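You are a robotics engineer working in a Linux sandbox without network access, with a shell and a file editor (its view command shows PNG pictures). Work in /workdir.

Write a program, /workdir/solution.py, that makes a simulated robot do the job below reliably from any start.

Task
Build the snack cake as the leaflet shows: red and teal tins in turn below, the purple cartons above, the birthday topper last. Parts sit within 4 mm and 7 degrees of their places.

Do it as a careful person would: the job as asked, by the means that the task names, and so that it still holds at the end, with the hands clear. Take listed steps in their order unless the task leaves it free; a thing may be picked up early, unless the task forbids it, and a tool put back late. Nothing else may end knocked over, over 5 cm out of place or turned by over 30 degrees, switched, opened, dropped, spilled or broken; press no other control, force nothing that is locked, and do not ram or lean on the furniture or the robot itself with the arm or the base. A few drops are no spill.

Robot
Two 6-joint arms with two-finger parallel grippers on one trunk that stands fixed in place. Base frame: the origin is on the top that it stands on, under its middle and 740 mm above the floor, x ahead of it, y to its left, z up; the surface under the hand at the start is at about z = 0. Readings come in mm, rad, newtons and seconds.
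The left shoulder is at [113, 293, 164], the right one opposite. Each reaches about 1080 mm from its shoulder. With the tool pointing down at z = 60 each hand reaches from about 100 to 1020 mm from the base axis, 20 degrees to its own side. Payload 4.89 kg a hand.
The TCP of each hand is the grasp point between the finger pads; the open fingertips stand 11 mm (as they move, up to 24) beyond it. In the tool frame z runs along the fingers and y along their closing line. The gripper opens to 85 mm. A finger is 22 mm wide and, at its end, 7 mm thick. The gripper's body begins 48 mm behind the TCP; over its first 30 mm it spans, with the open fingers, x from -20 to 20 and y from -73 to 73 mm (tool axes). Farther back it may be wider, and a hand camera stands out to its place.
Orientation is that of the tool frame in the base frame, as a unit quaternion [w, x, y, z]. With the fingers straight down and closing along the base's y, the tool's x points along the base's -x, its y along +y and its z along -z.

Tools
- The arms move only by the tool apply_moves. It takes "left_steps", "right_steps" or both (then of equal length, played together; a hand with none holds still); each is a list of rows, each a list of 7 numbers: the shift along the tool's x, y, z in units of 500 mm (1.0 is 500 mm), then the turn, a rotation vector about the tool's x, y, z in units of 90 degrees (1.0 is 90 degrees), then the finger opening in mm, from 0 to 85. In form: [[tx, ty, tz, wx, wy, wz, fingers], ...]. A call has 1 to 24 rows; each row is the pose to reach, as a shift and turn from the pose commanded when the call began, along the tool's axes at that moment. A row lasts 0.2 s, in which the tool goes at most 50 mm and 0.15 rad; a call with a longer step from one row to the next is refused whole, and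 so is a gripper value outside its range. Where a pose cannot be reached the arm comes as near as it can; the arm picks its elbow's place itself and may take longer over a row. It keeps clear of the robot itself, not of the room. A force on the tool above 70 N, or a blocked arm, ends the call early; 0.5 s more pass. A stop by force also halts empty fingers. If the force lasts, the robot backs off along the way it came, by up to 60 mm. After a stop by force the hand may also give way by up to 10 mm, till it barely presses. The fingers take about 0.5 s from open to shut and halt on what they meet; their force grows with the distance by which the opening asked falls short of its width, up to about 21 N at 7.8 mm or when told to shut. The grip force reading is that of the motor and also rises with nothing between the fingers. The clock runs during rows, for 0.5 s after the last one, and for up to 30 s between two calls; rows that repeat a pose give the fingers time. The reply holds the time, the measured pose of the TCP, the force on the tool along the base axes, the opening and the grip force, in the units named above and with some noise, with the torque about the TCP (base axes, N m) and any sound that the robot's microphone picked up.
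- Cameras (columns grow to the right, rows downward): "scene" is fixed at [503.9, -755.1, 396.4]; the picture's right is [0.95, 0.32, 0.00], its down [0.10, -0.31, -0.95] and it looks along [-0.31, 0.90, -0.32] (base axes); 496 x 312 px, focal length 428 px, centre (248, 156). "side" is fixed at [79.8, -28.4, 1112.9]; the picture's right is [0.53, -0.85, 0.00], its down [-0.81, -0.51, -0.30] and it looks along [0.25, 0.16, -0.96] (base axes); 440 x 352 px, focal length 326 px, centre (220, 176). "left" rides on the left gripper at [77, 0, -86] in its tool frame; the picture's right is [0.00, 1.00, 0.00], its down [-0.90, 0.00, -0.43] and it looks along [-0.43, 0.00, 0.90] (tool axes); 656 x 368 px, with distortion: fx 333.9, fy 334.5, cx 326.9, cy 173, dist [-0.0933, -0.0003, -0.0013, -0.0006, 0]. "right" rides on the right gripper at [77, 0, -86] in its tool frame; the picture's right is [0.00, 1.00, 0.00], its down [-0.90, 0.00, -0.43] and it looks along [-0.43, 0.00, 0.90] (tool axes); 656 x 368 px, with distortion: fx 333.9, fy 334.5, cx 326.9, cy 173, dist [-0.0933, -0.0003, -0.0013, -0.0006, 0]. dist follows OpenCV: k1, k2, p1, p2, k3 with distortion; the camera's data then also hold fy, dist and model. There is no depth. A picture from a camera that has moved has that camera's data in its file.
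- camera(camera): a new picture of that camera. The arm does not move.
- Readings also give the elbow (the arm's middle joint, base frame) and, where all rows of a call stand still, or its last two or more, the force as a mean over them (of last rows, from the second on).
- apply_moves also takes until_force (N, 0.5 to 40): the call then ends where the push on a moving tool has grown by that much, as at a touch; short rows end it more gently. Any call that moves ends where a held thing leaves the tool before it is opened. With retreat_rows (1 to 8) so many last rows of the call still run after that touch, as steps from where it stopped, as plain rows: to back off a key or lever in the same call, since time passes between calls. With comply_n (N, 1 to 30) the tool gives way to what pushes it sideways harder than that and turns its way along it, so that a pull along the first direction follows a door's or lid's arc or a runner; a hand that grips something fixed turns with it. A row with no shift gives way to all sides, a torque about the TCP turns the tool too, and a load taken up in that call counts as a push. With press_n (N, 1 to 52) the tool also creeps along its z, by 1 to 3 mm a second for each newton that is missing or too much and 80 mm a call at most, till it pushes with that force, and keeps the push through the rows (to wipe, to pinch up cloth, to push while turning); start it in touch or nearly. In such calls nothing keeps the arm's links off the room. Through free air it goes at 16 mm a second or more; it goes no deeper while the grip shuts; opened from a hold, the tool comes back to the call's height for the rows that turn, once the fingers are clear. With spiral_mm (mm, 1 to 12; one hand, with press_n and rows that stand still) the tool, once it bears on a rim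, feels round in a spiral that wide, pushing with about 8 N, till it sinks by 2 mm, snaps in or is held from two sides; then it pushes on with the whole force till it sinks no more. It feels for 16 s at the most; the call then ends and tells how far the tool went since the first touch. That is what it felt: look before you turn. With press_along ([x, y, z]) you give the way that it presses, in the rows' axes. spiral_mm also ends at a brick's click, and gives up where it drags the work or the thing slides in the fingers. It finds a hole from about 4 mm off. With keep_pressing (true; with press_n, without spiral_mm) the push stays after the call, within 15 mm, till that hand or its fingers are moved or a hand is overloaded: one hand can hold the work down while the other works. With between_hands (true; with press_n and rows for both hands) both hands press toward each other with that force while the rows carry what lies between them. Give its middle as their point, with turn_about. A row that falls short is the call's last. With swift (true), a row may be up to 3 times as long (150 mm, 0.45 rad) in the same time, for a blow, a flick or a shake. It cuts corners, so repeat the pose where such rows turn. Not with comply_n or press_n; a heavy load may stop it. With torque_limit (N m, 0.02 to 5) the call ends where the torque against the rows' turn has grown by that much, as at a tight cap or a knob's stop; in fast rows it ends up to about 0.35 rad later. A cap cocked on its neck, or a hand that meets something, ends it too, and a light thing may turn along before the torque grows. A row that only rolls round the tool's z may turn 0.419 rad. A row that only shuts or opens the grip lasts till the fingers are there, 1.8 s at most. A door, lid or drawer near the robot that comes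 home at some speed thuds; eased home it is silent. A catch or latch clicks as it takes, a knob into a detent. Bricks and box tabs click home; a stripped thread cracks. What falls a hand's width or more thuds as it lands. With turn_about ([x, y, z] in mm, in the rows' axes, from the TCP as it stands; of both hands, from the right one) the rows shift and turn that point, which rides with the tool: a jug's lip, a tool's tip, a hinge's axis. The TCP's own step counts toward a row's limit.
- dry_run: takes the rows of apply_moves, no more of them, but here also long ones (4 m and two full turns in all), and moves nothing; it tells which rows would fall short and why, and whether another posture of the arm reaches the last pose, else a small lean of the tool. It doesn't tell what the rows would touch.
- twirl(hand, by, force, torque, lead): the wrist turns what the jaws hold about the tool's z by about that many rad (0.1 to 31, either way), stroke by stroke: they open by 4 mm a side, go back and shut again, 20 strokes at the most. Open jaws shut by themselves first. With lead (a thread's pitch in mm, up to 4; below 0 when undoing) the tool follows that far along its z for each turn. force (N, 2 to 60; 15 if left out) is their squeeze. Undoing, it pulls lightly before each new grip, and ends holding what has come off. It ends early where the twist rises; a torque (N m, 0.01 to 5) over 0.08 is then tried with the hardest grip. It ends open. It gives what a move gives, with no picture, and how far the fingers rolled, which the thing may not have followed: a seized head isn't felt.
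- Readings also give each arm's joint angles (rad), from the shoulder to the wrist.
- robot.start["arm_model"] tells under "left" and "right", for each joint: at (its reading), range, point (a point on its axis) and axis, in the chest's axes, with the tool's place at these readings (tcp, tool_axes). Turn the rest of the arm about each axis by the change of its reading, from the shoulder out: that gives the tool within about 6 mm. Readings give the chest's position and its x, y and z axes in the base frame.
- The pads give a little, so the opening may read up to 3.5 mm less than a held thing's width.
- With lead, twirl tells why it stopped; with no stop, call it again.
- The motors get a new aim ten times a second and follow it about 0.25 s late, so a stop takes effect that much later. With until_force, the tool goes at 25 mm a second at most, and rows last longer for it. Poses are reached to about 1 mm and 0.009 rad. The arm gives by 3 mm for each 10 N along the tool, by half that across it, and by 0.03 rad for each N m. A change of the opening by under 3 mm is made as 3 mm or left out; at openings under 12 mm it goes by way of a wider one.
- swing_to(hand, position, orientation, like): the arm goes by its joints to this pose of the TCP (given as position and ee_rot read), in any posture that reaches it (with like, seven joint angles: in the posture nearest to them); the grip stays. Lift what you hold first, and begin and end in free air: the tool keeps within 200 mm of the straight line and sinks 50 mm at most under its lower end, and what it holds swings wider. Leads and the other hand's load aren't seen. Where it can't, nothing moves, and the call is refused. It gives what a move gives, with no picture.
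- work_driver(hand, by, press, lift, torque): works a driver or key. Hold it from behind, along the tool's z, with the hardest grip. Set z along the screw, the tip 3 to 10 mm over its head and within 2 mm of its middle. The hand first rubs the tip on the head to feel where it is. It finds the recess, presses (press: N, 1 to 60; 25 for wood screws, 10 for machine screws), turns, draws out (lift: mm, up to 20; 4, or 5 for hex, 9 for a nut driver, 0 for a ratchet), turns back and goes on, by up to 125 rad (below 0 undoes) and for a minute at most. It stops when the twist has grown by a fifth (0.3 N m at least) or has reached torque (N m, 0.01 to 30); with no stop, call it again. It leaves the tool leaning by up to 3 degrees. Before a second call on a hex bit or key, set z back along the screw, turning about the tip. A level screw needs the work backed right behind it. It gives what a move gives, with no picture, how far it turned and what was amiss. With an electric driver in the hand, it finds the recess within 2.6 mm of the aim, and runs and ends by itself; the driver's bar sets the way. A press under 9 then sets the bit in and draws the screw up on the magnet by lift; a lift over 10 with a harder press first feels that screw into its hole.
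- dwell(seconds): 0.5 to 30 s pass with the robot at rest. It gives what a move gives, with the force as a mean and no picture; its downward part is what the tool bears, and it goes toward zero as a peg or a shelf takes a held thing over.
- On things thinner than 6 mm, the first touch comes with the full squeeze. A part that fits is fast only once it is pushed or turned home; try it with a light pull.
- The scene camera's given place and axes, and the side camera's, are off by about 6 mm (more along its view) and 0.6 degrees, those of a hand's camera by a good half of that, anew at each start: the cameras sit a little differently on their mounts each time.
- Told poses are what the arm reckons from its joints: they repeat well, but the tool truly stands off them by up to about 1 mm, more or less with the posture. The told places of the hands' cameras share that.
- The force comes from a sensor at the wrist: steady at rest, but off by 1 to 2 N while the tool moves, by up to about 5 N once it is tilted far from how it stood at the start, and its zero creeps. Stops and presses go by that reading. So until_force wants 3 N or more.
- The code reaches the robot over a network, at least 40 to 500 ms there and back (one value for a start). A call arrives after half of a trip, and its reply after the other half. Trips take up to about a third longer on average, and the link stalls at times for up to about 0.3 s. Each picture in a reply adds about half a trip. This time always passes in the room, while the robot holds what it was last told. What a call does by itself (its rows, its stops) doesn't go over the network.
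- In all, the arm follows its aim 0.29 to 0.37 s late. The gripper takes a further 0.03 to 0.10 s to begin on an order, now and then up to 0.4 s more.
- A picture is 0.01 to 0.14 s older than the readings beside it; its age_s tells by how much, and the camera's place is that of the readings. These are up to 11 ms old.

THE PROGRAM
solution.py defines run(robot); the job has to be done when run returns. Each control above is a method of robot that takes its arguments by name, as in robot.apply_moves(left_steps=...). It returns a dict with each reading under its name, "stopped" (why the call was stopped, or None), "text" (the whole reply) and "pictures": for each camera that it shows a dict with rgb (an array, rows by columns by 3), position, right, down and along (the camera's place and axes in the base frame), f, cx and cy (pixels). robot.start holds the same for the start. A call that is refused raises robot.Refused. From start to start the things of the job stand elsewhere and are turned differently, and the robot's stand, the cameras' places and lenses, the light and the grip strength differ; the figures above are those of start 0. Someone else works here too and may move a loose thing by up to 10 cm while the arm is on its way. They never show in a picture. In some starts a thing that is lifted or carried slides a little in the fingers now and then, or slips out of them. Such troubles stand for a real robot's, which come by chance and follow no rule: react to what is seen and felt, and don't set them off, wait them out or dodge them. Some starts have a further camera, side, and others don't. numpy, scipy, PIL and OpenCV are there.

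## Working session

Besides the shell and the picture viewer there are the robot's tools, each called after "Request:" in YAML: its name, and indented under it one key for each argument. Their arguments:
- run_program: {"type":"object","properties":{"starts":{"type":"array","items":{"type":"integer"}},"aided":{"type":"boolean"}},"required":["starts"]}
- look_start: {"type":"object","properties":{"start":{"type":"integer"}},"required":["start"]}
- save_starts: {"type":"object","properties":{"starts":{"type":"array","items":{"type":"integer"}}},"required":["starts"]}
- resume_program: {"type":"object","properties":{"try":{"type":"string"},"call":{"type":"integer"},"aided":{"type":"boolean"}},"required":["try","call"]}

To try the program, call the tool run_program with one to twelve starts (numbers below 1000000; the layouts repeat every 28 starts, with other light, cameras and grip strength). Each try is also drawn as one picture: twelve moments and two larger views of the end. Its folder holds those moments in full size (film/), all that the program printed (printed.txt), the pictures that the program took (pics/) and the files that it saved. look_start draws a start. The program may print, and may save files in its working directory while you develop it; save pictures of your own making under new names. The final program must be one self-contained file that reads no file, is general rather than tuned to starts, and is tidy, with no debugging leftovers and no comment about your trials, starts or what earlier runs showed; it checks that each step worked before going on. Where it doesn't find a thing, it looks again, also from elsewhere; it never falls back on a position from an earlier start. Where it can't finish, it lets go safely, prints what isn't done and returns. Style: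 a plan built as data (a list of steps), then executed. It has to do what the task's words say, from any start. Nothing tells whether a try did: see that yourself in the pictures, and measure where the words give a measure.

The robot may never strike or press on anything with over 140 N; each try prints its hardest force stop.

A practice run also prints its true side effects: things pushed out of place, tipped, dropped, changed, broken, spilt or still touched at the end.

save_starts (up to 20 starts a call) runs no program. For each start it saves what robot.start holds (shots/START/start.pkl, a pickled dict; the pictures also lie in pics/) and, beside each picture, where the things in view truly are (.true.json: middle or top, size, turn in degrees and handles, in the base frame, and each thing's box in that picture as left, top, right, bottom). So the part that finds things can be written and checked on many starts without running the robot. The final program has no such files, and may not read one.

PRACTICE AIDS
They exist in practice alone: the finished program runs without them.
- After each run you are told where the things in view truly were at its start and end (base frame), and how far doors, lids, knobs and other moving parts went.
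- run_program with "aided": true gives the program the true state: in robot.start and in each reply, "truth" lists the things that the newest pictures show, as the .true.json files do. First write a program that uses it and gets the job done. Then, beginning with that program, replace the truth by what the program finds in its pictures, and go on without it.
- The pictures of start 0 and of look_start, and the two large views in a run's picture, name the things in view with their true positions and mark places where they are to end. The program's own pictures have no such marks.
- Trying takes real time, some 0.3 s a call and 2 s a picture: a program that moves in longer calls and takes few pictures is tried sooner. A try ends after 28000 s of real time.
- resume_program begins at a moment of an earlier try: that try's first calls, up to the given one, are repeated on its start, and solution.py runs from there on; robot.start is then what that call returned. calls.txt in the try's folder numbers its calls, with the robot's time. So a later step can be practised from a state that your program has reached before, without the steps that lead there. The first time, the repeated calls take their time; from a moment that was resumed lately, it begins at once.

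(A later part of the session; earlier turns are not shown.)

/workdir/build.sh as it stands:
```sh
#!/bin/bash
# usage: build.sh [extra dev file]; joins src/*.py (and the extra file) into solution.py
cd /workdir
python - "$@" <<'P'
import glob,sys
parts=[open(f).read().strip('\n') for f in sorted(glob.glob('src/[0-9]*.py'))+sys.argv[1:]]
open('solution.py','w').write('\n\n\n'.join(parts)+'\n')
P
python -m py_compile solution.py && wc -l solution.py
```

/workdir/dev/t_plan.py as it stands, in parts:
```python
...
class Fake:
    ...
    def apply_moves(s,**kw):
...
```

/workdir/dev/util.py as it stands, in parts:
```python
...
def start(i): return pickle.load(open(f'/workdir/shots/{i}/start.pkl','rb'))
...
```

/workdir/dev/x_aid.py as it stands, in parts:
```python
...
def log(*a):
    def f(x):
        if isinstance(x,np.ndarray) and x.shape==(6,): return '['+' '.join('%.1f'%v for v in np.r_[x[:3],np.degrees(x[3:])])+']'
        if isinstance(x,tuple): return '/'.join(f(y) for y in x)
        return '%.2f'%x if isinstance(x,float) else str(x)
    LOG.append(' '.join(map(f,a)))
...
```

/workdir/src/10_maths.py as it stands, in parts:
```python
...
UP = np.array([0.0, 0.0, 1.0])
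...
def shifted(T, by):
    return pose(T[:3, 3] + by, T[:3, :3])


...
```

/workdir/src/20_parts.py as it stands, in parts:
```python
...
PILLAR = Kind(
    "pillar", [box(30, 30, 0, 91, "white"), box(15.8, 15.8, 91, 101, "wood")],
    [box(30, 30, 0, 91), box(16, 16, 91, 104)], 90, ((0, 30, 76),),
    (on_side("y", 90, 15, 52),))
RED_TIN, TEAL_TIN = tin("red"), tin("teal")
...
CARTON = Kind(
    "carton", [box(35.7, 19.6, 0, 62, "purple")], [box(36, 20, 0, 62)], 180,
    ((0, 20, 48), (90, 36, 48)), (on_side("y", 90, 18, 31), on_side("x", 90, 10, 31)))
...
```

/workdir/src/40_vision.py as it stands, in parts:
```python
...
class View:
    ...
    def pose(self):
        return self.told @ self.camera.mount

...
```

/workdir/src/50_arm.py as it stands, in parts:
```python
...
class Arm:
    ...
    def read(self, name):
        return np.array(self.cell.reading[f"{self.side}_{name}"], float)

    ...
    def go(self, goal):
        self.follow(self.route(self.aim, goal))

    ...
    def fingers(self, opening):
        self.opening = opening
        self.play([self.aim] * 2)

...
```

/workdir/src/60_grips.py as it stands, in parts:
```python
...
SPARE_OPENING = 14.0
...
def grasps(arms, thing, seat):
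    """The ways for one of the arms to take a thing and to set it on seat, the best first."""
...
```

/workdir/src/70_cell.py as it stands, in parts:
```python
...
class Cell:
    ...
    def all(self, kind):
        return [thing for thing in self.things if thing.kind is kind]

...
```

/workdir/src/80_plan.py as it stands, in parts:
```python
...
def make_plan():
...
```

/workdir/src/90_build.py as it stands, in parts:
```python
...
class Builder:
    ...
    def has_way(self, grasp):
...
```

```bash
cd /workdir && head -22 runs/013_start29/log.txt | cut -c1-300; python - <<'E'
L=open('runs/013_start29/log.txt').read().split('\n')
import re
k=0
for i,l in enumerate(L):
    if l.startswith('=='): print(l)
    m=re.findall(r'([\d.]+):([\d.]+)/([\d.]+),([\d.]+)/([\d.]+)',l)
    if len(m)==2:
        a,b=[list(map(float,x)) for x in m]
        if abs(a[1]-40)>1.2 or abs(a[3]-40)>1.2 or abs(b[1]-56)>1.2 or abs(b[3]-56)>1.2 or a[0]>1.65 or b[0]>1.65: print(i,l)
E
```

```text
clock: 1.4
left_position: [451.5, 536.3, 302.3]
left_ee_rot: [0.001, 0.0, 1.0, 0.0]
left_force: [-0.2, 0.2, 0.0]
left_mean force: [0.05, 0.07, -0.03]
left_moment: [-0.03, -0.02, 0.01]
left_finger_gap: 56.4
left_grasp_force: 0.3
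left_joint angles: [-0.623, -0.251, 0.0, 1.902, 1.653, 1.569, -0.623]
left_elbow: [-20.9, 353.0, 576.1]
right_position: [558.5, -53.2, 337.6]
right_ee_rot: [0.0, 0.0, 1.0, 0.0]
right_force: [-0.2, 0.0, 0.0]
right_mean force: [-0.08, 0.0, -0.01]
right_moment: [-0.01, -0.02, 0.0]
right_finger_gap: 56.4
right_grasp_force: 0.1
right_joint angles: [0.415, 0.267, 0.0, 1.29, 1.557, 1.571, 0.415]
right_elbow: [159.9, -368.0, 574.0]
left joints allow a turn about the tool's z of: [2.443, -3.665]
right joints allow a turn about the tool's z of: [2.618, -3.316]
chest position: [0.0, 0.1, 164.0]
== move
27 1.7:40.4/0.1,40.4/0.0 1.0:56.4/0.0,56.4/0.0
29 1.6:40.4/0.1,40.4/0.0 1.7:56.4/0.1,56.4/0.0
30 1.7:40.4/0.0,40.4/0.1 1.7:56.4/0.0,56.4/0.1
31 1.0:40.4/0.1,40.4/0.2 1.7:56.4/0.1,56.4/0.1
32 1.6:40.4/0.0,40.4/0.0 1.7:56.4/0.0,56.4/0.1
35 1.7:40.4/0.0,40.4/0.0 1.7:56.4/0.1,56.4/0.0
36 1.6:40.4/0.0,40.4/0.0 1.7:56.4/0.0,56.4/0.0
37 1.7:40.4/0.0,40.4/0.0 1.0:56.4/0.0,56.4/0.1
38 1.7:40.4/0.0,40.4/0.1 1.0:56.4/0.1,56.4/0.0
40 1.7:40.4/0.1,40.4/0.0 1.6:56.4/0.1,56.4/0.0
42 1.7:40.4/0.0,40.4/0.0 1.7:56.4/0.0,56.4/0.1
44 1.7:40.4/0.1,40.4/0.1 1.6:56.4/0.1,56.4/0.1
45 1.7:40.4/0.0,40.4/0.1 1.7:56.4/0.0,56.4/0.0
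47 1.7:40.4/0.0,40.4/0.0 1.7:56.4/0.0,56.4/0.0
49 1.6:40.4/0.1,40.4/0.1 1.7:56.4/0.0,56.4/0.1
50 1.7:40.4/0.1,40.4/0.1 1.7:56.4/0.0,56.4/0.1
51 1.6:40.4/0.0,40.4/0.2 1.7:56.4/0.1,56.4/0.0
52 1.7:40.4/0.1,40.4/0.0 1.7:56.4/0.0,56.4/0.0
53 1.7:40.4/0.0,40.4/0.0 1.6:56.4/0.0,56.4/0.1
54 1.7:40.4/0.1,40.4/0.0 1.7:56.4/0.0,56.4/0.1
55 1.6:40.4/0.1,40.4/0.1 1.7:56.4/0.0,56.4/0.1
56 1.7:40.4/0.1,40.4/0.2 1.0:56.4/0.0,56.4/0.0
57 1.7:40.4/0.1,40.4/0.1 1.6:56.4/0.1,56.4/0.1
58 1.7:40.4/0.1,40.4/0.1 1.7:56.4/0.0,56.4/0.1
60 1.7:40.4/0.1,40.4/0.0 1.0:56.4/0.1,56.4/0.1
61 1.7:40.4/0.0,40.4/0.1 1.7:56.4/0.1,56.4/0.2
62 1.6:40.4/0.0,40.4/0.1 1.7:56.4/0.0,56.4/0.0
64 1.7:40.4/0.1,40.4/0.1 1.6:56.4/0.1,56.4/0.1
65 1.7:40.4/0.2,40.4/0.0 1.0:56.4/0.0,56.4/0.1
66 1.7:40.4/0.1,40.4/0.2 1.6:56.4/0.2,56.4/0.1
67 1.7:40.4/0.1,40.4/0.0 1.7:56.4/0.0,56.4/0.1
69 1.6:40.4/0.0,40.4/0.0 1.7:56.4/0.0,56.4/0.0
70 1.8:40.4/0.0,40.4/0.1 1.0:56.4/0.0,56.4/0.0
71 1.6:40.4/0.0,40.4/0.0 1.7:56.4/0.0,56.4/0.0
72 1.7:40.4/0.2,40.4/0.0 1.7:56.4/0.1,56.4/0.0
74 1.6:40.4/0.0,40.4/0.1 1.7:56.4/0.0,56.4/0.2
75 1.7:40.4/0.1,40.4/0.0 1.7:56.4/0.1,56.4/0.1
76 1.6:40.4/0.0,40.4/0.0 1.7:56.4/0.0,56.4/0.1
77 1.7:40.4/0.1,40.4/0.0 1.7:56.4/0.1,56.4/0.0
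78 1.7:40.4/0.1,40.4/0.2 1.6:56.4/0.0,56.4/0.1
79 1.7:40.4/0.1,40.4/0.1 1.0:56.4/0.1,56.4/0.0
80 1.7:40.4/0.0,40.4/0.0 1.6:56.4/0.0,56.4/0.1
81 1.7:40.4/0.0,40.4/0.0 1.7:56.4/0.0,56.4/0.1
82 1.7:40.4/0.0,40.4/0.0 1.7:56.4/0.0,56.4/0.0
83 1.7:40.4/0.0,40.4/0.1 1.6:56.4/0.0,56.4/0.1
84 1.7:40.4/0.0,40.4/0.0 1.0:56.4/0.0,56.4/0.0
86 1.7:40.4/0.1,40.4/0.1 1.7:56.4/0.1,56.4/0.1
88 1.7:40.4/0.1,40.4/0.0 1.6:56.4/0.1,56.4/0.1
89 1.7:40.4/0.1,40.4/0.1 1.7:56.4/0.1,56.4/0.0
90 1.7:40.4/0.0,40.4/0.1 1.7:56.4/0.1,56.4/0.0
91 1.6:40.4/0.1,40.4/0.0 1.7:56.4/0.0,56.4/0.1
92 1.7:40.4/0.1,40.4/0.1 1.8:56.4/0.1,56.4/0.1
93 0.9:40.4/0.0,40.4/0.1 1.7:56.4/0.1,56.4/0.0
94 1.7:40.4/0.0,40.4/0.0 1.0:56.4/0.2,56.4/0.2
95 1.6:40.4/0.0,40.4/0.0 1.7:56.4/0.0,56.4/0.1
96 1.7:40.4/0.1,40.4/0.2 1.0:56.4/0.1,56.4/0.1
97 1.6:40.4/0.1,40.4/0.2 1.7:56.4/0.0,56.4/0.1
98 1.7:40.4/0.1,40.4/0.1 1.0:56.4/0.2,56.4/0.1
100 1.0:40.0/0.0,40.4/0.1 1.7:56.4/0.0,56.4/0.0
101 1.6:40.0/0.0,40.4/0.0 1.7:56.4/0.2,56.4/0.0
102 1.7:40.0/0.1,40.4/0.2 1.7:56.4/0.1,56.4/0.1
103 1.6:40.0/0.1,40.4/0.0 1.7:56.4/0.0,56.4/0.1
104 1.7:40.0/0.1,40.4/0.0 1.0:56.4/0.0,56.4/0.0
106 1.7:40.0/0.1,40.4/0.1 1.7:56.4/0.1,56.4/0.0
107 1.7:40.0/0.0,40.4/0.1 1.6:56.0/0.0,56.4/0.0
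108 1.7:40.0/0.0,40.4/0.1 1.0:56.0/0.0,56.4/0.1
109 1.7:40.0/0.0,40.4/0.2 1.7:56.0/0.0,56.4/0.1
110 1.6:40.0/0.0,40.4/0.0 1.7:56.0/0.0,56.4/0.1
111 1.7:40.0/0.1,40.4/0.1 1.6:56.0/0.0,56.4/0.1
112 1.7:40.0/0.1,40.4/0.1 1.7:56.0/0.2,56.4/0.1
113 1.7:40.0/0.0,40.4/0.0 1.6:56.0/0.1,56.4/0.1
== still
```

```bash
cd /workdir && python - <<'E'
L=open('runs/013_start29/log.txt').read().split('== still')[1].split('\n')
import re,collections
c=collections.Counter();d=collections.Counter()
for l in L:
    m=re.findall(r'([\d.]+):([\d.]+)/([\d.]+),([\d.]+)/([\d.]+)',l)
    if len(m)==2: c[m[0][0],m[0][1],m[0][3]]+=1;d[m[1][0],m[1][1],m[1][3]]+=1
print(sorted(c.items()));print(sorted(d.items()))
E
grep -n "" runs/012_start29/calls.txt | sed -n '1,16p'
```

```text
[(('1.1', '40.0', '40.4'), 14), (('1.2', '40.0', '40.4'), 68), (('1.3', '40.0', '40.4'), 2), (('1.4', '40.0', '40.4'), 3), (('1.6', '40.0', '40.4'), 3)]
[(('1.1', '56.0', '56.4'), 12), (('1.2', '56.0', '56.4'), 68), (('1.3', '56.0', '56.4'), 3), (('1.4', '56.0', '56.4'), 2), (('1.5', '56.0', '56.4'), 1), (('1.6', '56.0', '56.4'), 4)]
1:1 1.5 s apply_moves
2:2 5.3 s apply_moves
3:3 6.7 s apply_moves
4:4 8.1 s apply_moves
5:5 9.5 s apply_moves
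6:6 10.8 s apply_moves
7:7 12.2 s apply_moves
8:8 13.6 s apply_moves
9:9 15.6 s apply_moves
10:10 16.8 s apply_moves
11:11 18.2 s apply_moves
12:12 19.5 s apply_moves
13:13 23.3 s apply_moves
14:14 25.3 s apply_moves
15:15 26.7 s apply_moves
16:16 28.6 s apply_moves
```

```bash
cd /workdir && cat > dev/x_sq.py <<'E'
def _run(robot):
    b=Builder(robot,make_plan());cell=b.cell;cell.detect()
    tins=[t for t in cell.things if t.kind in(RED_TIN,TEAL_TIN)]
    def raw(arm,rows):
        t0=cell.reading['clock']
        cell.reading=robot.apply_moves(**{arm.side+'_steps':[[0,0,z/500,0,0,0,o] for z,o in rows]})
        return f"{cell.reading['clock']-t0:.1f}:{arm.gap}/{arm.read('grasp_force')}"
    def goto(t):
        for g in grasps(cell.arms,t,shifted(t.pose,UP*130)):
            g.seat=shifted(t.pose,UP*130)
            if b.has_way(g): break
        arm=g.arm;arm.fingers(g.width+SPARE_OPENING);arm.go(t.pose@g.tool);return arm
    arm=goto(cell.all(PILLAR)[0])
    for a in(31,30,29.5,29,29,28.5,28,27,26):
        log('pillar',a,raw(arm,[(0,a)]),raw(arm,[(0,a)]),raw(arm,[(0,a)]*8),raw(arm,[(0,44)]))
    for t,(O,A) in zip(tins,((56,41),(56,40.5),(45,41),(45,40.5),(70,40.5),(56,39.5))):
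        arm=goto(t);out=[];raw(arm,[(0,O)])
        for n in range(50):
            r=raw(arm,[(0,A)]);f=arm.read('grasp_force');dur=float(r.split(':')[0])
            if dur>1.5 or f<0.3:
                extra=[l for l in cell.reading['text'].split('\n') if not l.startswith(('left','right','chest','clock'))]
                r='<'+r+str(extra)+' '+raw(arm,[(0,A)])+' '+raw(arm,[(0,A)])+'>'
            bad=arm.read('grasp_force')<0.3
            r2=raw(arm,[(0,O)]);out.append(r+('('+r2+')' if float(r2.split(':')[0])>1.45 else ''))
            if bad: break
        log('==',O,A,len(out),' '.join(out))
        raw(arm,[(0,56)])
E
./build.sh dev/x_aid.py dev/x_sq.py
```

```text
1246 solution.py
```

Request:
run_program:
  starts: [57]
  aided: true

```text
start 57: the program ran to its end; ended at 611 s after 500 calls; force stops 0; side effects: cake tin4 broken; picture: runs/014_start57/film.png
truly, at the start (base frame, mm): round cake board middle [372.0, 93.0, 19.0], turned -147.0 degrees; square pillar middle [491.0, 276.0, 52.0], turned 25.0 degrees; red wafer roll tin middle [290.0, 319.0, 45.0], turned -23.0 degrees; teal wafer roll tin middle [327.0, 418.0, 45.0], turned -9.0 degrees; red wafer roll tin middle [207.0, 468.0, 45.0], turned 151.0 degrees; teal wafer roll tin middle [362.0, 527.0, 45.0], turned -22.0 degrees; red wafer roll tin middle [185.0, 162.0, 45.0], turned -161.0 degrees; teal wafer roll tin middle [384.0, 305.0, 45.0], turned 100.0 degrees; middle tier middle [396.0, -189.0, 42.0], turned -3.0 degrees; plum drop carton middle [129.0, 36.0, 31.0], turned 159.0 degrees; plum drop carton middle [100.0, -271.0, 31.0], turned 143.0 degrees; plum drop carton middle [105.0, -173.0, 31.0], turned 148.0 degrees; plum drop carton middle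 [250.0, -160.0, 31.0], turned -75.0 degrees; top tier middle [407.0, -347.0, 22.0], turned 96.0 degrees; birthday topper middle [428.0, 422.0, 57.0], turned -113.0 degrees; ceiling light switch rocker middle [734.0, 500.0, 403.0], turned to 7.0 degrees (shut -7.0, open 7.0)
truly, at the end (base frame, mm): round cake board middle [372.0, 93.0, 19.0], turned -147.0 degrees; square pillar middle [491.0, 276.0, 52.0], turned 25.0 degrees; red wafer roll tin middle [290.0, 319.0, 45.0], turned -22.0 degrees; teal wafer roll tin middle [327.0, 418.0, 45.0], turned -9.0 degrees; red wafer roll tin middle [207.0, 468.0, 45.0], turned 151.0 degrees; teal wafer roll tin middle [362.0, 527.0, 45.0], turned -21.0 degrees; red wafer roll tin middle [182.0, 165.0, 45.0], turned -158.0 degrees; teal wafer roll tin middle [382.0, 306.0, 45.0], turned 100.0 degrees; middle tier middle [396.0, -189.0, 42.0], turned -3.0 degrees; plum drop carton middle [129.0, 36.0, 31.0], turned 159.0 degrees; plum drop carton middle [100.0, -271.0, 31.0], turned 143.0 degrees; plum drop carton middle [105.0, -173.0, 31.0], turned 148.0 degrees; plum drop carton middle [250.0, -160.0, 31.0], turned -75.0 degrees; top tier middle [407.0, -347.0, 22.0], turned 96.0 degrees; birthday topper middle [428.0, 422.0, 57.0], turned -113.0 degrees; topper holder middle [428.0, 422.0, 15.0], turned 67.0 degrees
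truly, parts that move: ceiling light switch rocker turns from -7 (shut) to 7 (open) degrees: 7 at the start, 7 to 7 on the way, 7 at the end
```

```bash
cd /workdir && cat runs/014_start57/log.txt | fold -w 250
```

```text
survey 16 0.00
pillar 31 1.1:31.3/0.0 1.0:31.3/0.1 2.3:31.3/0.0 1.1:44.1/0.1
pillar 30 1.2:30.0/0.0 0.9:30.0/0.1 2.3:30.0/0.1 1.2:44.1/0.1
pillar 29.50 1.1:30.0/0.0 0.9:30.0/0.1 2.3:30.0/0.1 1.2:44.1/0.1
pillar 29 1.1:30.0/2.6 0.9:30.0/1.6 2.4:30.0/2.2 1.3:43.7/0.1
pillar 29 1.3:30.0/2.6 1.0:30.0/3.2 2.3:30.0/3.5 1.1:43.7/0.1
pillar 28.50 1.4:30.0/17.4 0.9:30.0/17.1 2.3:30.0/17.6 1.2:44.1/0.1
pillar 28 1.1:30.0/17.7 0.9:30.0/17.4 2.3:30.0/17.6 1.2:44.1/0.1
pillar 27 1.3:30.0/18.1 0.9:30.0/17.9 2.4:30.0/17.8 1.1:44.1/0.0
pillar 26 1.3:30.0/17.5 1.0:30.0/17.7 2.3:30.0/17.2 1.1:44.1/0.1
== 56 41 21 1.1:41.6/0.8 1.2:41.6/1.2 1.1:41.2/2.4 1.2:41.6/0.8 1.1:41.6/0.6 1.1:41.2/1.5 1.1:41.6/1.3 1.1:41.6/0.3 1.2:41.2/1.4 1.1:41.6/1.1 1.2:41.6/0.4 1.1:41.2/1.7 1.1:41.6/1.1 1.1:41.6/0.9 1.1:41.2/2.2 1.1:41.6/0.4 1.2:41.6/0.5 1.1:41.2/1.2 1.2:
41.6/0.8 1.1:41.6/0.4 <1.1:41.6/0.1[] 0.9:41.6/0.1 1.0:41.6/0.0>
== 56 40.50 50 1.2:41.2/1.2 1.1:41.6/0.9 1.1:41.2/2.1 1.2:41.2/0.7 1.1:41.2/1.8 1.1:41.2/1.8 1.2:41.2/1.7 1.1:41.6/1.0 1.2:41.2/1.6 1.1:41.2/1.0 1.1:41.2/1.6 1.2:41.2/0.8 1.1:41.2/2.0 1.2:41.2/1.3 1.2:41.2/2.1 1.1:41.2/0.4 1.2:41.2/2.5 1.1:41.2/0.9 1
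.1:41.2/2.2 1.1:41.6/1.2 1.1:41.2/1.1 1.2:41.2/1.4 1.1:41.2/2.3 1.1:41.2/1.1 1.1:41.2/1.8 1.2:41.2/1.1 1.1:41.2/1.8 1.1:41.2/0.9 1.1:41.2/2.4 1.1:41.6/0.4 1.2:41.2/1.5 1.1:41.2/1.2 1.2:41.2/2.3 1.1:41.2/1.6 1.1:41.2/2.4 1.2:41.6/1.1 1.1:41.2/2.2 1.1:
41.2/1.2 1.1:41.2/1.6 1.1:41.2/1.6 1.2:41.2/2.1 1.1:41.2/0.8 1.1:41.2/2.4 1.1:41.6/1.0 1.1:41.2/1.8 1.2:41.2/1.1 1.2:41.2/2.1 1.1:41.2/0.7 1.2:41.2/2.4 1.2:41.2/1.0
== 45 41 2 1.2:41.6/0.5(1.5:45.1/0.1) <1.2:41.6/0.2[] 0.9:41.6/0.1 0.9:41.6/0.1>
== 45 40.50 50 1.1:41.2/2.0 0.9:41.2/2.4 1.1:41.6/1.0 1.2:41.2/2.1(1.5:45.1/0.1) 1.2:41.2/3.1 0.9:41.6/0.8 1.2:41.2/2.4(1.5:45.1/0.0) 1.5:41.2/2.8 1.1:41.6/0.7(1.6:45.1/0.1) 1.1:41.2/2.1 1.2:41.2/3.1 0.9:41.6/0.9(1.6:45.1/0.0) 1.1:41.2/1.7(1.6:45.1/0
.1) 0.9:41.2/2.6 1.1:41.6/0.8 1.2:41.2/2.4 0.9:41.2/2.6 1.1:41.6/1.2 1.2:41.2/2.0(1.5:45.1/0.1) 1.2:41.2/3.2 0.9:41.6/1.1(1.6:45.1/0.1) 1.1:41.2/2.2(1.6:45.1/0.1) 1.2:41.2/2.6 1.1:41.6/1.4(1.6:45.1/0.1) 1.2:41.2/2.6(1.5:45.1/0.1) 1.2:41.2/3.0 1.1:41.
6/1.5(1.6:45.6/0.1) 1.0:41.2/2.4 1.3:41.2/2.4 1.2:41.6/1.2(1.6:45.1/0.0) 1.1:41.2/2.3 1.2:41.2/2.3 1.1:41.6/0.8 1.2:41.2/2.2 1.1:41.2/3.1 1.1:41.6/1.0 1.1:41.2/2.4(1.6:45.1/0.0) 1.1:41.2/2.7 1.2:41.6/0.7(1.5:45.6/0.2) 1.2:41.2/2.2(1.5:45.1/0.0) 1.2:4
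1.2/2.9 0.9:41.6/1.5(1.6:45.6/0.0) 0.9:41.2/2.3(1.6:45.1/0.0) 1.2:41.2/2.9 1.1:41.6/1.7 1.2:41.2/2.2 1.1:41.2/3.1 1.1:41.6/1.2(1.6:45.1/0.0) 1.1:41.2/2.9(1.6:45.1/0.0) 1.1:41.2/2.7
== 70 40.50 41 1.1:41.6/0.9 1.2:41.2/2.6 1.3:41.2/2.2 1.1:41.6/1.2 1.2:41.2/1.7 1.1:41.2/2.7 1.1:41.6/1.5 1.2:41.2/2.1 1.1:41.2/3.3 1.2:41.6/1.9 1.2:41.2/2.0 1.3:41.6/1.0 1.2:41.2/2.0 1.1:41.2/1.7 1.1:41.6/1.1 1.2:41.2/2.4 1.1:41.6/1.0 1.1:41.2/1.9 1
.4:41.6/0.7(1.5:70.3/0.0) 1.1:41.2/1.9 1.1:41.6/0.5 1.2:41.2/2.4 1.1:41.6/1.1 1.2:41.2/2.2 1.1:41.6/1.4 1.4:41.2/2.3 1.1:41.6/1.2 1.1:41.2/1.8 1.2:41.6/0.4 1.1:41.2/2.0 1.2:41.2/0.9 1.1:41.2/2.3 1.1:41.2/0.5 1.2:41.2/2.2 1.1:41.2/1.4 1.1:41.2/1.9 1.4
:41.2/1.4 1.3:41.2/1.9 1.2:41.2/1.6 1.1:41.2/1.7 <1.6:40.3/0.0['stopped in row 1 (left hand): the held thing left the tool; the commanded pose is now the measured one'] 0.9:40.3/0.1 0.9:40.3/0.0>
== 56 39.50 50 1.1:41.2/5.3 1.1:41.2/3.2 1.2:41.2/3.7 1.1:41.6/3.8 1.1:41.6/3.0 1.2:41.6/3.2 1.1:41.6/3.0 1.1:41.6/2.8 1.2:41.6/3.2 1.1:41.6/2.8 1.1:41.6/2.6 1.1:41.6/2.8 1.1:41.6/3.0 1.2:41.6/2.5 1.1:41.6/3.4 1.2:41.6/3.2 1.1:41.6/2.8 1.1:41.6/3.2 1
.1:41.6/2.8 1.1:41.6/3.6 1.2:41.6/2.8 1.1:41.6/2.7 1.1:41.6/3.0 1.2:41.6/2.8 1.3:41.6/3.4 1.2:41.6/3.2 1.1:41.6/3.7 1.1:41.6/3.1 1.2:41.6/2.5 1.1:41.6/2.3 1.2:41.6/3.3 1.1:41.6/2.8 1.1:41.6/3.3 1.2:41.6/2.8 1.1:41.6/3.0 1.2:41.6/2.9 1.1:41.6/2.8 1.2:
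41.6/3.0 1.1:41.6/2.6 1.1:41.6/3.1 1.2:41.6/3.6 1.1:41.6/3.1 1.1:41.6/3.1 1.2:41.6/2.5 1.1:41.6/2.4 1.1:41.6/2.5 1.2:41.6/3.0 1.1:41.6/3.4 1.2:41.6/3.3 1.1:41.6/2.9
```

```bash
cd /workdir && cat > dev/r_head.py <<'E'
def run(robot):
    t=[robot.start['clock']]
    def raw(rows,**k):
        r=[[*(x/500 for x in (z if isinstance(z,tuple) else (0,0,z))),0,0,0,o] for z,o in rows]
        x=robot.apply_moves(left_steps=r,**k)
        print(f"{x['clock']-t[0]:.2f}:{x['left_finger_gap']}/{x['left_grasp_force']}",(x['stopped'] or '')[:50]);t[0]=x['clock']
    print(robot.start['clock'],robot.start['left_finger_gap'])
E
(cat dev/r_head.py; cat <<'E'
    raw([(0,39.5)]);raw([(0,39.5)]);raw([(0,39.5)]);raw([(0,45)]);raw([(0,37.5)])
E
) > solution.py
```

```text
(no output)
```

Request:
resume_program:
  try: "012_start29"
  call: 8
  aided: true

```text
start 29: the program ran to its end; ended at 20 s after 5 calls; force stops 0; side effects: cake tin0 broken; picture: runs/015_start29/film.png
truly, at the start (base frame, mm): round cake board middle [372.0, 93.0, 19.0], turned -147.0 degrees; square pillar middle [491.0, 276.0, 52.0], turned 25.0 degrees; red wafer roll tin middle [290.0, 319.0, 45.0], turned -23.0 degrees; teal wafer roll tin middle [327.0, 418.0, 45.0], turned -9.0 degrees; red wafer roll tin middle [207.0, 468.0, 45.0], turned 151.0 degrees; teal wafer roll tin middle [362.0, 527.0, 45.0], turned -22.0 degrees; red wafer roll tin middle [185.0, 162.0, 45.0], turned -161.0 degrees; teal wafer roll tin middle [384.0, 305.0, 45.0], turned 100.0 degrees; middle tier middle [396.0, -189.0, 42.0], turned -3.0 degrees; plum drop carton middle [129.0, 36.0, 31.0], turned 159.0 degrees; plum drop carton middle [100.0, -271.0, 31.0], turned 143.0 degrees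; plum drop carton middle [105.0, -173.0, 31.0], turned 148.0 degrees; plum drop carton middle [250.0, -160.0, 31.0], turned -75.0 degrees; top tier middle [407.0, -347.0, 22.0], turned 96.0 degrees; birthday topper middle [428.0, 422.0, 57.0], turned -113.0 degrees; ceiling light switch rocker middle [734.0, 500.0, 403.0], turned to 7.0 degrees (shut -7.0, open 7.0)
truly, at the end (base frame, mm): round cake board middle [372.0, 93.0, 19.0], turned -147.0 degrees; square pillar middle [491.0, 276.0, 52.0], turned 25.0 degrees; red wafer roll tin middle [290.0, 319.0, 45.0], turned -23.0 degrees; teal wafer roll tin middle [327.0, 418.0, 45.0], turned -9.0 degrees; red wafer roll tin middle [207.0, 468.0, 45.0], turned 151.0 degrees; teal wafer roll tin middle [362.0, 527.0, 45.0], turned -22.0 degrees; red wafer roll tin middle [185.0, 162.0, 45.0], turned -161.0 degrees; teal wafer roll tin middle [384.0, 305.0, 45.0], turned 100.0 degrees; middle tier middle [396.0, -189.0, 42.0], turned -3.0 degrees; plum drop carton middle [129.0, 36.0, 31.0], turned 159.0 degrees; plum drop carton middle [100.0, -271.0, 31.0], turned 143.0 degrees; plum drop carton middle [105.0, -173.0, 31.0], turned 148.0 degrees; plum drop carton middle [250.0, -160.0, 31.0], turned -75.0 degrees; top tier middle [407.0, -347.0, 22.0], turned 96.0 degrees; birthday topper middle [428.0, 422.0, 57.0], turned -113.0 degrees; topper holder middle [428.0, 422.0, 15.0], turned 67.0 degrees
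truly, parts that move: ceiling light switch rocker turns from -7 (shut) to 7 (open) degrees: 7 at the start, 7 to 7 on the way, 7 at the end
13.6 56.0
2.00:40.0/0.1 stopped in row 1 (left hand): the held thing left 
1.00:40.0/0.0 
1.00:40.0/0.0 
1.20:44.9/0.1 
1.10:38.0/0.2
```

```bash
cd /workdir && (cat dev/r_head.py; cat <<'E'
    raw([(0,42.6)]);raw([(0,42.6)]);raw([(0,39.5)]);raw([(0,45)]);raw([(0,39.5)])
E
) > solution.py
```

```text
(no output)
```

Request:
resume_program:
  try: "012_start29"
  call: 8
  aided: true

```text
start 29: the program ran to its end; ended at 20 s after 5 calls; force stops 0; side effects: cake tin0 broken; picture: runs/016_start29/film.png
truly, at the start (base frame, mm): round cake board middle [372.0, 93.0, 19.0], turned -147.0 degrees; square pillar middle [491.0, 276.0, 52.0], turned 25.0 degrees; red wafer roll tin middle [290.0, 319.0, 45.0], turned -23.0 degrees; teal wafer roll tin middle [327.0, 418.0, 45.0], turned -9.0 degrees; red wafer roll tin middle [207.0, 468.0, 45.0], turned 151.0 degrees; teal wafer roll tin middle [362.0, 527.0, 45.0], turned -22.0 degrees; red wafer roll tin middle [185.0, 162.0, 45.0], turned -161.0 degrees; teal wafer roll tin middle [384.0, 305.0, 45.0], turned 100.0 degrees; middle tier middle [396.0, -189.0, 42.0], turned -3.0 degrees; plum drop carton middle [129.0, 36.0, 31.0], turned 159.0 degrees; plum drop carton middle [100.0, -271.0, 31.0], turned 143.0 degrees; plum drop carton middle [105.0, -173.0, 31.0], turned 148.0 degrees; plum drop carton middle [250.0, -160.0, 31.0], turned -75.0 degrees; top tier middle [407.0, -347.0, 22.0], turned 96.0 degrees; birthday topper middle [428.0, 422.0, 57.0], turned -113.0 degrees; ceiling light switch rocker middle [734.0, 500.0, 403.0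], turned to 7.0 degrees (shut -7.0, open 7.0)
truly, at the end (base frame, mm): round cake board middle [372.0, 93.0, 19.0], turned -147.0 degrees; square pillar middle [491.0, 276.0, 52.0], turned 25.0 degrees; red wafer roll tin middle [290.0, 319.0, 45.0], turned -23.0 degrees; teal wafer roll tin middle [327.0, 418.0, 45.0], turned -9.0 degrees; red wafer roll tin middle [207.0, 468.0, 45.0], turned 151.0 degrees; teal wafer roll tin middle [362.0, 527.0, 45.0], turned -22.0 degrees; red wafer roll tin middle [185.0, 162.0, 45.0], turned -161.0 degrees; teal wafer roll tin middle [384.0, 305.0, 45.0], turned 100.0 degrees; middle tier middle [396.0, -189.0, 42.0], turned -3.0 degrees; plum drop carton middle [129.0, 36.0, 31.0], turned 159.0 degrees; plum drop carton middle [100.0, -271.0, 31.0], turned 143.0 degrees; plum drop carton middle [105.0, -173.0, 31.0], turned 148.0 degrees; plum drop carton middle [250.0, -160.0, 31.0], turned -75.0 degrees; top tier middle [407.0, -347.0, 22.0], turned 96.0 degrees; birthday topper middle [428.0, 422.0, 57.0], turned -113.0 degrees; topper holder middle [428.0, 422.0, 15.0], turned 67.0 degrees
truly, parts that move: ceiling light switch rocker turns from -7 (shut) to 7 (open) degrees: 7 at the start, 7 to 7 on the way, 7 at the end
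13.6 56.0
1.20:42.8/0.1 
1.00:42.8/0.1 
1.90:39.6/0.1 stopped in row 1 (left hand): the held thing left 
1.20:44.9/0.1 
1.20:39.6/0.2
```

```bash
cd /workdir && (cat dev/r_head.py; cat <<'E'
    raw([((0,4,0),56),((0,7,0),56),((0,9,0),56),((0,9,0),56)]);raw([(0,39.5)]);raw([(0,39.5)]);raw([(0,45)]);raw([(0,39.5)])
E
) > solution.py
```

```text
(no output)
```

Request:
resume_program:
  try: "012_start29"
  call: 8
  aided: true

```text
start 29: the program ran to its end; ended at 20 s after 5 calls; force stops 0; side effects: cake tin0 broken; picture: runs/017_start29/film.png
truly, at the start (base frame, mm): round cake board middle [372.0, 93.0, 19.0], turned -147.0 degrees; square pillar middle [491.0, 276.0, 52.0], turned 25.0 degrees; red wafer roll tin middle [290.0, 319.0, 45.0], turned -23.0 degrees; teal wafer roll tin middle [327.0, 418.0, 45.0], turned -9.0 degrees; red wafer roll tin middle [207.0, 468.0, 45.0], turned 151.0 degrees; teal wafer roll tin middle [362.0, 527.0, 45.0], turned -22.0 degrees; red wafer roll tin middle [185.0, 162.0, 45.0], turned -161.0 degrees; teal wafer roll tin middle [384.0, 305.0, 45.0], turned 100.0 degrees; middle tier middle [396.0, -189.0, 42.0], turned -3.0 degrees; plum drop carton middle [129.0, 36.0, 31.0], turned 159.0 degrees; plum drop carton middle [100.0, -271.0, 31.0], turned 143.0 degrees; plum drop carton middle [105.0, -173.0, 31.0], turned 148.0 degrees; plum drop carton middle [250.0, -160.0, 31.0], turned -75.0 degrees; top tier middle [407.0, -347.0, 22.0], turned 96.0 degrees; birthday topper middle [428.0, 422.0, 57.0], turned -113.0 degrees; ceiling light switch rocker middle [734.0, 500.0, 403.0], turned to 7.0 degrees (shut -7.0, open 7.0)
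truly, at the end (base frame, mm): round cake board middle [372.0, 93.0, 19.0], turned -147.0 degrees; square pillar middle [491.0, 276.0, 52.0], turned 25.0 degrees; red wafer roll tin middle [289.0, 328.0, 45.0], turned -21.0 degrees; teal wafer roll tin middle [327.0, 418.0, 45.0], turned -9.0 degrees; red wafer roll tin middle [207.0, 468.0, 45.0], turned 151.0 degrees; teal wafer roll tin middle [362.0, 527.0, 45.0], turned -22.0 degrees; red wafer roll tin middle [185.0, 162.0, 45.0], turned -161.0 degrees; teal wafer roll tin middle [384.0, 305.0, 45.0], turned 100.0 degrees; middle tier middle [396.0, -189.0, 42.0], turned -3.0 degrees; plum drop carton middle [129.0, 36.0, 31.0], turned 159.0 degrees; plum drop carton middle [100.0, -271.0, 31.0], turned 143.0 degrees; plum drop carton middle [105.0, -173.0, 31.0], turned 148.0 degrees; plum drop carton middle [250.0, -160.0, 31.0], turned -75.0 degrees; top tier middle [407.0, -347.0, 22.0], turned 96.0 degrees; birthday topper middle [428.0, 422.0, 57.0], turned -113.0 degrees; topper holder middle [428.0, 422.0, 15.0], turned 67.0 degrees
truly, parts that move: ceiling light switch rocker turns from -7 (shut) to 7 (open) degrees: 7 at the start, 7 to 7 on the way, 7 at the end
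13.6 56.0
1.60:56.0/0.1 
1.90:41.6/0.1 stopped in row 1 (left hand): the held thing left 
1.00:38.7/0.0 
1.10:44.9/0.1 
1.20:39.6/0.2
```

```bash
cd /workdir && (cat dev/r_head.py; cat <<'E'
    for k in range(4): raw([(0,48)]);raw([(0,56)])
    raw([(0,40.5)]);raw([(0,40.5)]);raw([(0,45)]);raw([(0,39.5)])
E
) > solution.py
```

```text
(no output)
```

Request:
resume_program:
  try: "012_start29"
  call: 8
  aided: true

```text
start 29: the program ran to its end; ended at 28 s after 12 calls; force stops 0; side effects: cake tin0 is still touched; picture: runs/018_start29/film.png
truly, at the start (base frame, mm): round cake board middle [372.0, 93.0, 19.0], turned -147.0 degrees; square pillar middle [491.0, 276.0, 52.0], turned 25.0 degrees; red wafer roll tin middle [290.0, 319.0, 45.0], turned -23.0 degrees; teal wafer roll tin middle [327.0, 418.0, 45.0], turned -9.0 degrees; red wafer roll tin middle [207.0, 468.0, 45.0], turned 151.0 degrees; teal wafer roll tin middle [362.0, 527.0, 45.0], turned -22.0 degrees; red wafer roll tin middle [185.0, 162.0, 45.0], turned -161.0 degrees; teal wafer roll tin middle [384.0, 305.0, 45.0], turned 100.0 degrees; middle tier middle [396.0, -189.0, 42.0], turned -3.0 degrees; plum drop carton middle [129.0, 36.0, 31.0], turned 159.0 degrees; plum drop carton middle [100.0, -271.0, 31.0], turned 143.0 degrees; plum drop carton middle [105.0, -173.0, 31.0], turned 148.0 degrees; plum drop carton middle [250.0, -160.0, 31.0], turned -75.0 degrees; top tier middle [407.0, -347.0, 22.0], turned 96.0 degrees; birthday topper middle [428.0, 422.0, 57.0], turned -113.0 degrees; ceiling light switch rocker middle [734.0, 500.0, 403.0], turned to 7.0 degrees (shut -7.0, open 7.0)
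truly, at the end (base frame, mm): round cake board middle [372.0, 93.0, 19.0], turned -147.0 degrees; square pillar middle [491.0, 276.0, 52.0], turned 25.0 degrees; red wafer roll tin middle [290.0, 319.0, 45.0], turned -23.0 degrees; teal wafer roll tin middle [327.0, 418.0, 45.0], turned -9.0 degrees; red wafer roll tin middle [207.0, 468.0, 45.0], turned 151.0 degrees; teal wafer roll tin middle [362.0, 527.0, 45.0], turned -22.0 degrees; red wafer roll tin middle [185.0, 162.0, 45.0], turned -161.0 degrees; teal wafer roll tin middle [384.0, 305.0, 45.0], turned 100.0 degrees; middle tier middle [396.0, -189.0, 42.0], turned -3.0 degrees; plum drop carton middle [129.0, 36.0, 31.0], turned 159.0 degrees; plum drop carton middle [100.0, -271.0, 31.0], turned 143.0 degrees; plum drop carton middle [105.0, -173.0, 31.0], turned 148.0 degrees; plum drop carton middle [250.0, -160.0, 31.0], turned -75.0 degrees; top tier middle [407.0, -347.0, 22.0], turned 96.0 degrees; birthday topper middle [428.0, 422.0, 57.0], turned -113.0 degrees; topper holder middle [428.0, 422.0, 15.0], turned 67.0 degrees
truly, parts that move: ceiling light switch rocker turns from -7 (shut) to 7 (open) degrees: 7 at the start, 7 to 7 on the way, 7 at the end
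13.6 56.0
1.20:48.0/0.1 
1.00:56.0/0.1 
1.30:48.0/0.0 
1.10:56.0/0.0 
1.20:48.0/0.0 
1.20:56.0/0.0 
1.20:48.0/0.0 
1.20:56.0/0.1 
1.10:41.6/1.5 
1.00:41.6/1.8 
1.70:45.2/0.1 
1.20:41.2/4.7
```

```bash
cd /workdir && (cat dev/r_head.py; cat <<'E'
    robot.dwell(seconds=9)
    raw([(0,39.5)]);raw([(0,39.5)]);raw([(0,45)]);raw([(0,39.5)])
E
) > solution.py
```

```text
(no output)
```

Request:
resume_program:
  try: "012_start29"
  call: 8
  aided: true

```text
start 29: the program ran to its end; ended at 29 s after 5 calls; force stops 0; side effects: none; picture: runs/019_start29/film.png
truly, at the start (base frame, mm): round cake board middle [372.0, 93.0, 19.0], turned -147.0 degrees; square pillar middle [491.0, 276.0, 52.0], turned 25.0 degrees; red wafer roll tin middle [290.0, 319.0, 45.0], turned -23.0 degrees; teal wafer roll tin middle [327.0, 418.0, 45.0], turned -9.0 degrees; red wafer roll tin middle [207.0, 468.0, 45.0], turned 151.0 degrees; teal wafer roll tin middle [362.0, 527.0, 45.0], turned -22.0 degrees; red wafer roll tin middle [185.0, 162.0, 45.0], turned -161.0 degrees; teal wafer roll tin middle [384.0, 305.0, 45.0], turned 100.0 degrees; middle tier middle [396.0, -189.0, 42.0], turned -3.0 degrees; plum drop carton middle [129.0, 36.0, 31.0], turned 159.0 degrees; plum drop carton middle [100.0, -271.0, 31.0], turned 143.0 degrees; plum drop carton middle [105.0, -173.0, 31.0], turned 148.0 degrees; plum drop carton middle [250.0, -160.0, 31.0], turned -75.0 degrees; top tier middle [407.0, -347.0, 22.0], turned 96.0 degrees; birthday topper middle [428.0, 422.0, 57.0], turned -113.0 degrees; ceiling light switch rocker middle [734.0, 500.0, 403.0], turned to 7.0 degrees (shut -7.0, open 7.0)
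truly, at the end (base frame, mm): round cake board middle [372.0, 93.0, 19.0], turned -147.0 degrees; square pillar middle [491.0, 276.0, 52.0], turned 25.0 degrees; red wafer roll tin middle [290.0, 319.0, 45.0], turned -23.0 degrees; teal wafer roll tin middle [327.0, 418.0, 45.0], turned -9.0 degrees; red wafer roll tin middle [207.0, 468.0, 45.0], turned 151.0 degrees; teal wafer roll tin middle [362.0, 527.0, 45.0], turned -22.0 degrees; red wafer roll tin middle [185.0, 162.0, 45.0], turned -161.0 degrees; teal wafer roll tin middle [384.0, 305.0, 45.0], turned 100.0 degrees; middle tier middle [396.0, -189.0, 42.0], turned -3.0 degrees; plum drop carton middle [129.0, 36.0, 31.0], turned 159.0 degrees; plum drop carton middle [100.0, -271.0, 31.0], turned 143.0 degrees; plum drop carton middle [105.0, -173.0, 31.0], turned 148.0 degrees; plum drop carton middle [250.0, -160.0, 31.0], turned -75.0 degrees; top tier middle [407.0, -347.0, 22.0], turned 96.0 degrees; birthday topper middle [428.0, 422.0, 57.0], turned -113.0 degrees; topper holder middle [428.0, 422.0, 15.0], turned 67.0 degrees
truly, parts that move: ceiling light switch rocker turns from -7 (shut) to 7 (open) degrees: 7 at the start, 7 to 7 on the way, 7 at the end
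13.6 56.0
11.60:41.6/0.1 stopped in row 1 (left hand): the held thing left 
1.00:38.7/0.0 
1.10:44.9/0.1 
1.20:39.6/0.2
```

```bash
cd /workdir && (cat dev/r_head.py; cat <<'E'
    for k in range(4): raw([(0,48)]);raw([(0,56)])
    raw([(0,39.5)]);raw([(0,39.5)]);raw([(0,45)]);raw([(0,39.5)])
E
) > solution.py
```

```text
(no output)
```

Request:
resume_program:
  try: "012_start29"
  call: 8
  aided: true

```text
start 29: the program ran to its end; ended at 28 s after 12 calls; force stops 0; side effects: cake tin0 broken; picture: runs/020_start29/film.png
truly, at the start (base frame, mm): round cake board middle [372.0, 93.0, 19.0], turned -147.0 degrees; square pillar middle [491.0, 276.0, 52.0], turned 25.0 degrees; red wafer roll tin middle [290.0, 319.0, 45.0], turned -23.0 degrees; teal wafer roll tin middle [327.0, 418.0, 45.0], turned -9.0 degrees; red wafer roll tin middle [207.0, 468.0, 45.0], turned 151.0 degrees; teal wafer roll tin middle [362.0, 527.0, 45.0], turned -22.0 degrees; red wafer roll tin middle [185.0, 162.0, 45.0], turned -161.0 degrees; teal wafer roll tin middle [384.0, 305.0, 45.0], turned 100.0 degrees; middle tier middle [396.0, -189.0, 42.0], turned -3.0 degrees; plum drop carton middle [129.0, 36.0, 31.0], turned 159.0 degrees; plum drop carton middle [100.0, -271.0, 31.0], turned 143.0 degrees; plum drop carton middle [105.0, -173.0, 31.0], turned 148.0 degrees; plum drop carton middle [250.0, -160.0, 31.0], turned -75.0 degrees; top tier middle [407.0, -347.0, 22.0], turned 96.0 degrees; birthday topper middle [428.0, 422.0, 57.0], turned -113.0 degrees; ceiling light switch rocker middle [734.0, 500.0, 403.0], turned to 7.0 degrees (shut -7.0, open 7.0)
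truly, at the end (base frame, mm): round cake board middle [372.0, 93.0, 19.0], turned -147.0 degrees; square pillar middle [491.0, 276.0, 52.0], turned 25.0 degrees; red wafer roll tin middle [290.0, 319.0, 45.0], turned -23.0 degrees; teal wafer roll tin middle [327.0, 418.0, 45.0], turned -9.0 degrees; red wafer roll tin middle [207.0, 468.0, 45.0], turned 151.0 degrees; teal wafer roll tin middle [362.0, 527.0, 45.0], turned -22.0 degrees; red wafer roll tin middle [185.0, 162.0, 45.0], turned -161.0 degrees; teal wafer roll tin middle [384.0, 305.0, 45.0], turned 100.0 degrees; middle tier middle [396.0, -189.0, 42.0], turned -3.0 degrees; plum drop carton middle [129.0, 36.0, 31.0], turned 159.0 degrees; plum drop carton middle [100.0, -271.0, 31.0], turned 143.0 degrees; plum drop carton middle [105.0, -173.0, 31.0], turned 148.0 degrees; plum drop carton middle [250.0, -160.0, 31.0], turned -75.0 degrees; top tier middle [407.0, -347.0, 22.0], turned 96.0 degrees; birthday topper middle [428.0, 422.0, 57.0], turned -113.0 degrees; topper holder middle [428.0, 422.0, 15.0], turned 67.0 degrees
truly, parts that move: ceiling light switch rocker turns from -7 (shut) to 7 (open) degrees: 7 at the start, 7 to 7 on the way, 7 at the end
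13.6 56.0
1.20:48.0/0.1 
1.00:56.0/0.1 
1.30:48.0/0.0 
1.10:56.0/0.0 
1.20:48.0/0.0 
1.20:56.0/0.0 
1.20:48.0/0.0 
1.20:56.0/0.1 
1.90:39.3/0.0 stopped in row 1 (left hand): the held thing left 
0.90:39.3/0.0 
1.20:45.6/0.0 
1.20:39.3/0.1
```

```bash
cd /workdir && (cat dev/r_head.py; cat <<'E'
    raw([(0,41.3)]);raw([(0,41.3)]);raw([(0,39.3)]);raw([(0,39.3)]);raw([(-10,39.3),(-20,39.3)]);raw([(10,39.3),(20,39.3)]);raw([(0,45)]);raw([(0,39.5)]);raw([(0,50)])
E
) > solution.py
```

```text
(no output)
```

Request:
resume_program:
  try: "012_start29"
  call: 8
  aided: true

```text
start 29: the program ran to its end; ended at 24 s after 9 calls; force stops 0; side effects: none; picture: runs/021_start29/film.png
truly, at the start (base frame, mm): round cake board middle [372.0, 93.0, 19.0], turned -147.0 degrees; square pillar middle [491.0, 276.0, 52.0], turned 25.0 degrees; red wafer roll tin middle [290.0, 319.0, 45.0], turned -23.0 degrees; teal wafer roll tin middle [327.0, 418.0, 45.0], turned -9.0 degrees; red wafer roll tin middle [207.0, 468.0, 45.0], turned 151.0 degrees; teal wafer roll tin middle [362.0, 527.0, 45.0], turned -22.0 degrees; red wafer roll tin middle [185.0, 162.0, 45.0], turned -161.0 degrees; teal wafer roll tin middle [384.0, 305.0, 45.0], turned 100.0 degrees; middle tier middle [396.0, -189.0, 42.0], turned -3.0 degrees; plum drop carton middle [129.0, 36.0, 31.0], turned 159.0 degrees; plum drop carton middle [100.0, -271.0, 31.0], turned 143.0 degrees; plum drop carton middle [105.0, -173.0, 31.0], turned 148.0 degrees; plum drop carton middle [250.0, -160.0, 31.0], turned -75.0 degrees; top tier middle [407.0, -347.0, 22.0], turned 96.0 degrees; birthday topper middle [428.0, 422.0, 57.0], turned -113.0 degrees; ceiling light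 switch rocker middle [734.0, 500.0, 403.0], turned to 7.0 degrees (shut -7.0, open 7.0)
truly, at the end (base frame, mm): round cake board middle [372.0, 93.0, 19.0], turned -147.0 degrees; square pillar middle [491.0, 276.0, 52.0], turned 25.0 degrees; red wafer roll tin middle [290.0, 319.0, 45.0], turned -23.0 degrees; teal wafer roll tin middle [327.0, 418.0, 45.0], turned -9.0 degrees; red wafer roll tin middle [207.0, 468.0, 45.0], turned 151.0 degrees; teal wafer roll tin middle [362.0, 527.0, 45.0], turned -22.0 degrees; red wafer roll tin middle [185.0, 162.0, 45.0], turned -161.0 degrees; teal wafer roll tin middle [384.0, 305.0, 45.0], turned 100.0 degrees; middle tier middle [396.0, -189.0, 42.0], turned -3.0 degrees; plum drop carton middle [129.0, 36.0, 31.0], turned 159.0 degrees; plum drop carton middle [100.0, -271.0, 31.0], turned 143.0 degrees; plum drop carton middle [105.0, -173.0, 31.0], turned 148.0 degrees; plum drop carton middle [250.0, -160.0, 31.0], turned -75.0 degrees; top tier middle [407.0, -347.0, 22.0], turned 96.0 degrees; birthday topper middle [428.0, 422.0, 57.0], turned -113.0 degrees; topper holder middle [428.0, 422.0, 15.0], turned 67.0 degrees
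truly, parts that move: ceiling light switch rocker turns from -7 (shut) to 7 (open) degrees: 7 at the start, 7 to 7 on the way, 7 at the end
13.6 56.0
1.20:42.0/0.1 
1.00:42.0/0.1 
1.10:40.8/6.0 
0.90:40.8/6.1 
1.20:40.8/6.4 
1.20:40.8/6.2 
1.00:45.6/0.0 
1.20:41.2/5.0 
1.10:49.7/0.0
```

```bash
cd /workdir && cat > dev/x_sq.py <<'E'
def _run(robot):
    b=Builder(robot,make_plan());cell=b.cell;cell.detect()
    tins=[t for t in cell.things if t.kind in(RED_TIN,TEAL_TIN)]
    def raw(arm,rows):
        t0=cell.reading['clock']
        cell.reading=robot.apply_moves(**{arm.side+'_steps':[[0,0,z/500,0,0,0,o] for z,o in rows]})
        return (round(cell.reading['clock']-t0,1),arm.gap,float(arm.read('grasp_force')),'STOP' if cell.reading['stopped'] else '')
    def goto(t,hold=0):
        k=t.kind;keep=k.holds;k.holds=keep[hold:hold+1]
        for g in grasps(cell.arms,t,shifted(t.pose,UP*130)):
            g.seat=shifted(t.pose,UP*130)
            if b.has_way(g): break
        k.holds=keep
        arm=g.arm;arm.fingers(g.width+SPARE_OPENING);arm.go(t.pose@g.tool);return arm
    cs=cell.all(CARTON)
    jobs=[(t,0,56,a) for t,a in zip(tins,(41,41,41.3,41.3,41.6,41.6))]+[(t,1,50,a) for t,a in zip(cs,(35,35.3,35.6,36))]
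    for t,hold,O,A in jobs:
        arm=goto(t,hold);out=[];raw(arm,[(0,O)]);bad=0
        for n in range(30):
            r1=raw(arm,[(0,A)]);r2=raw(arm,[(0,A-3)]);r3=raw(arm,[(0,O)]);out.append((r1,r2,r3))
            bad+=bool(r1[3] or r2[3])
            if bad>1: break
        log('==',t.kind.name,A,len(out),' '.join(f"{a[1]}/{a[2]}{a[3]}>{b[1]}/{b[2]}{b[3]}" for a,b,c in out))
E
./build.sh dev/x_aid.py dev/x_sq.py
```

```text
1242 solution.py
```

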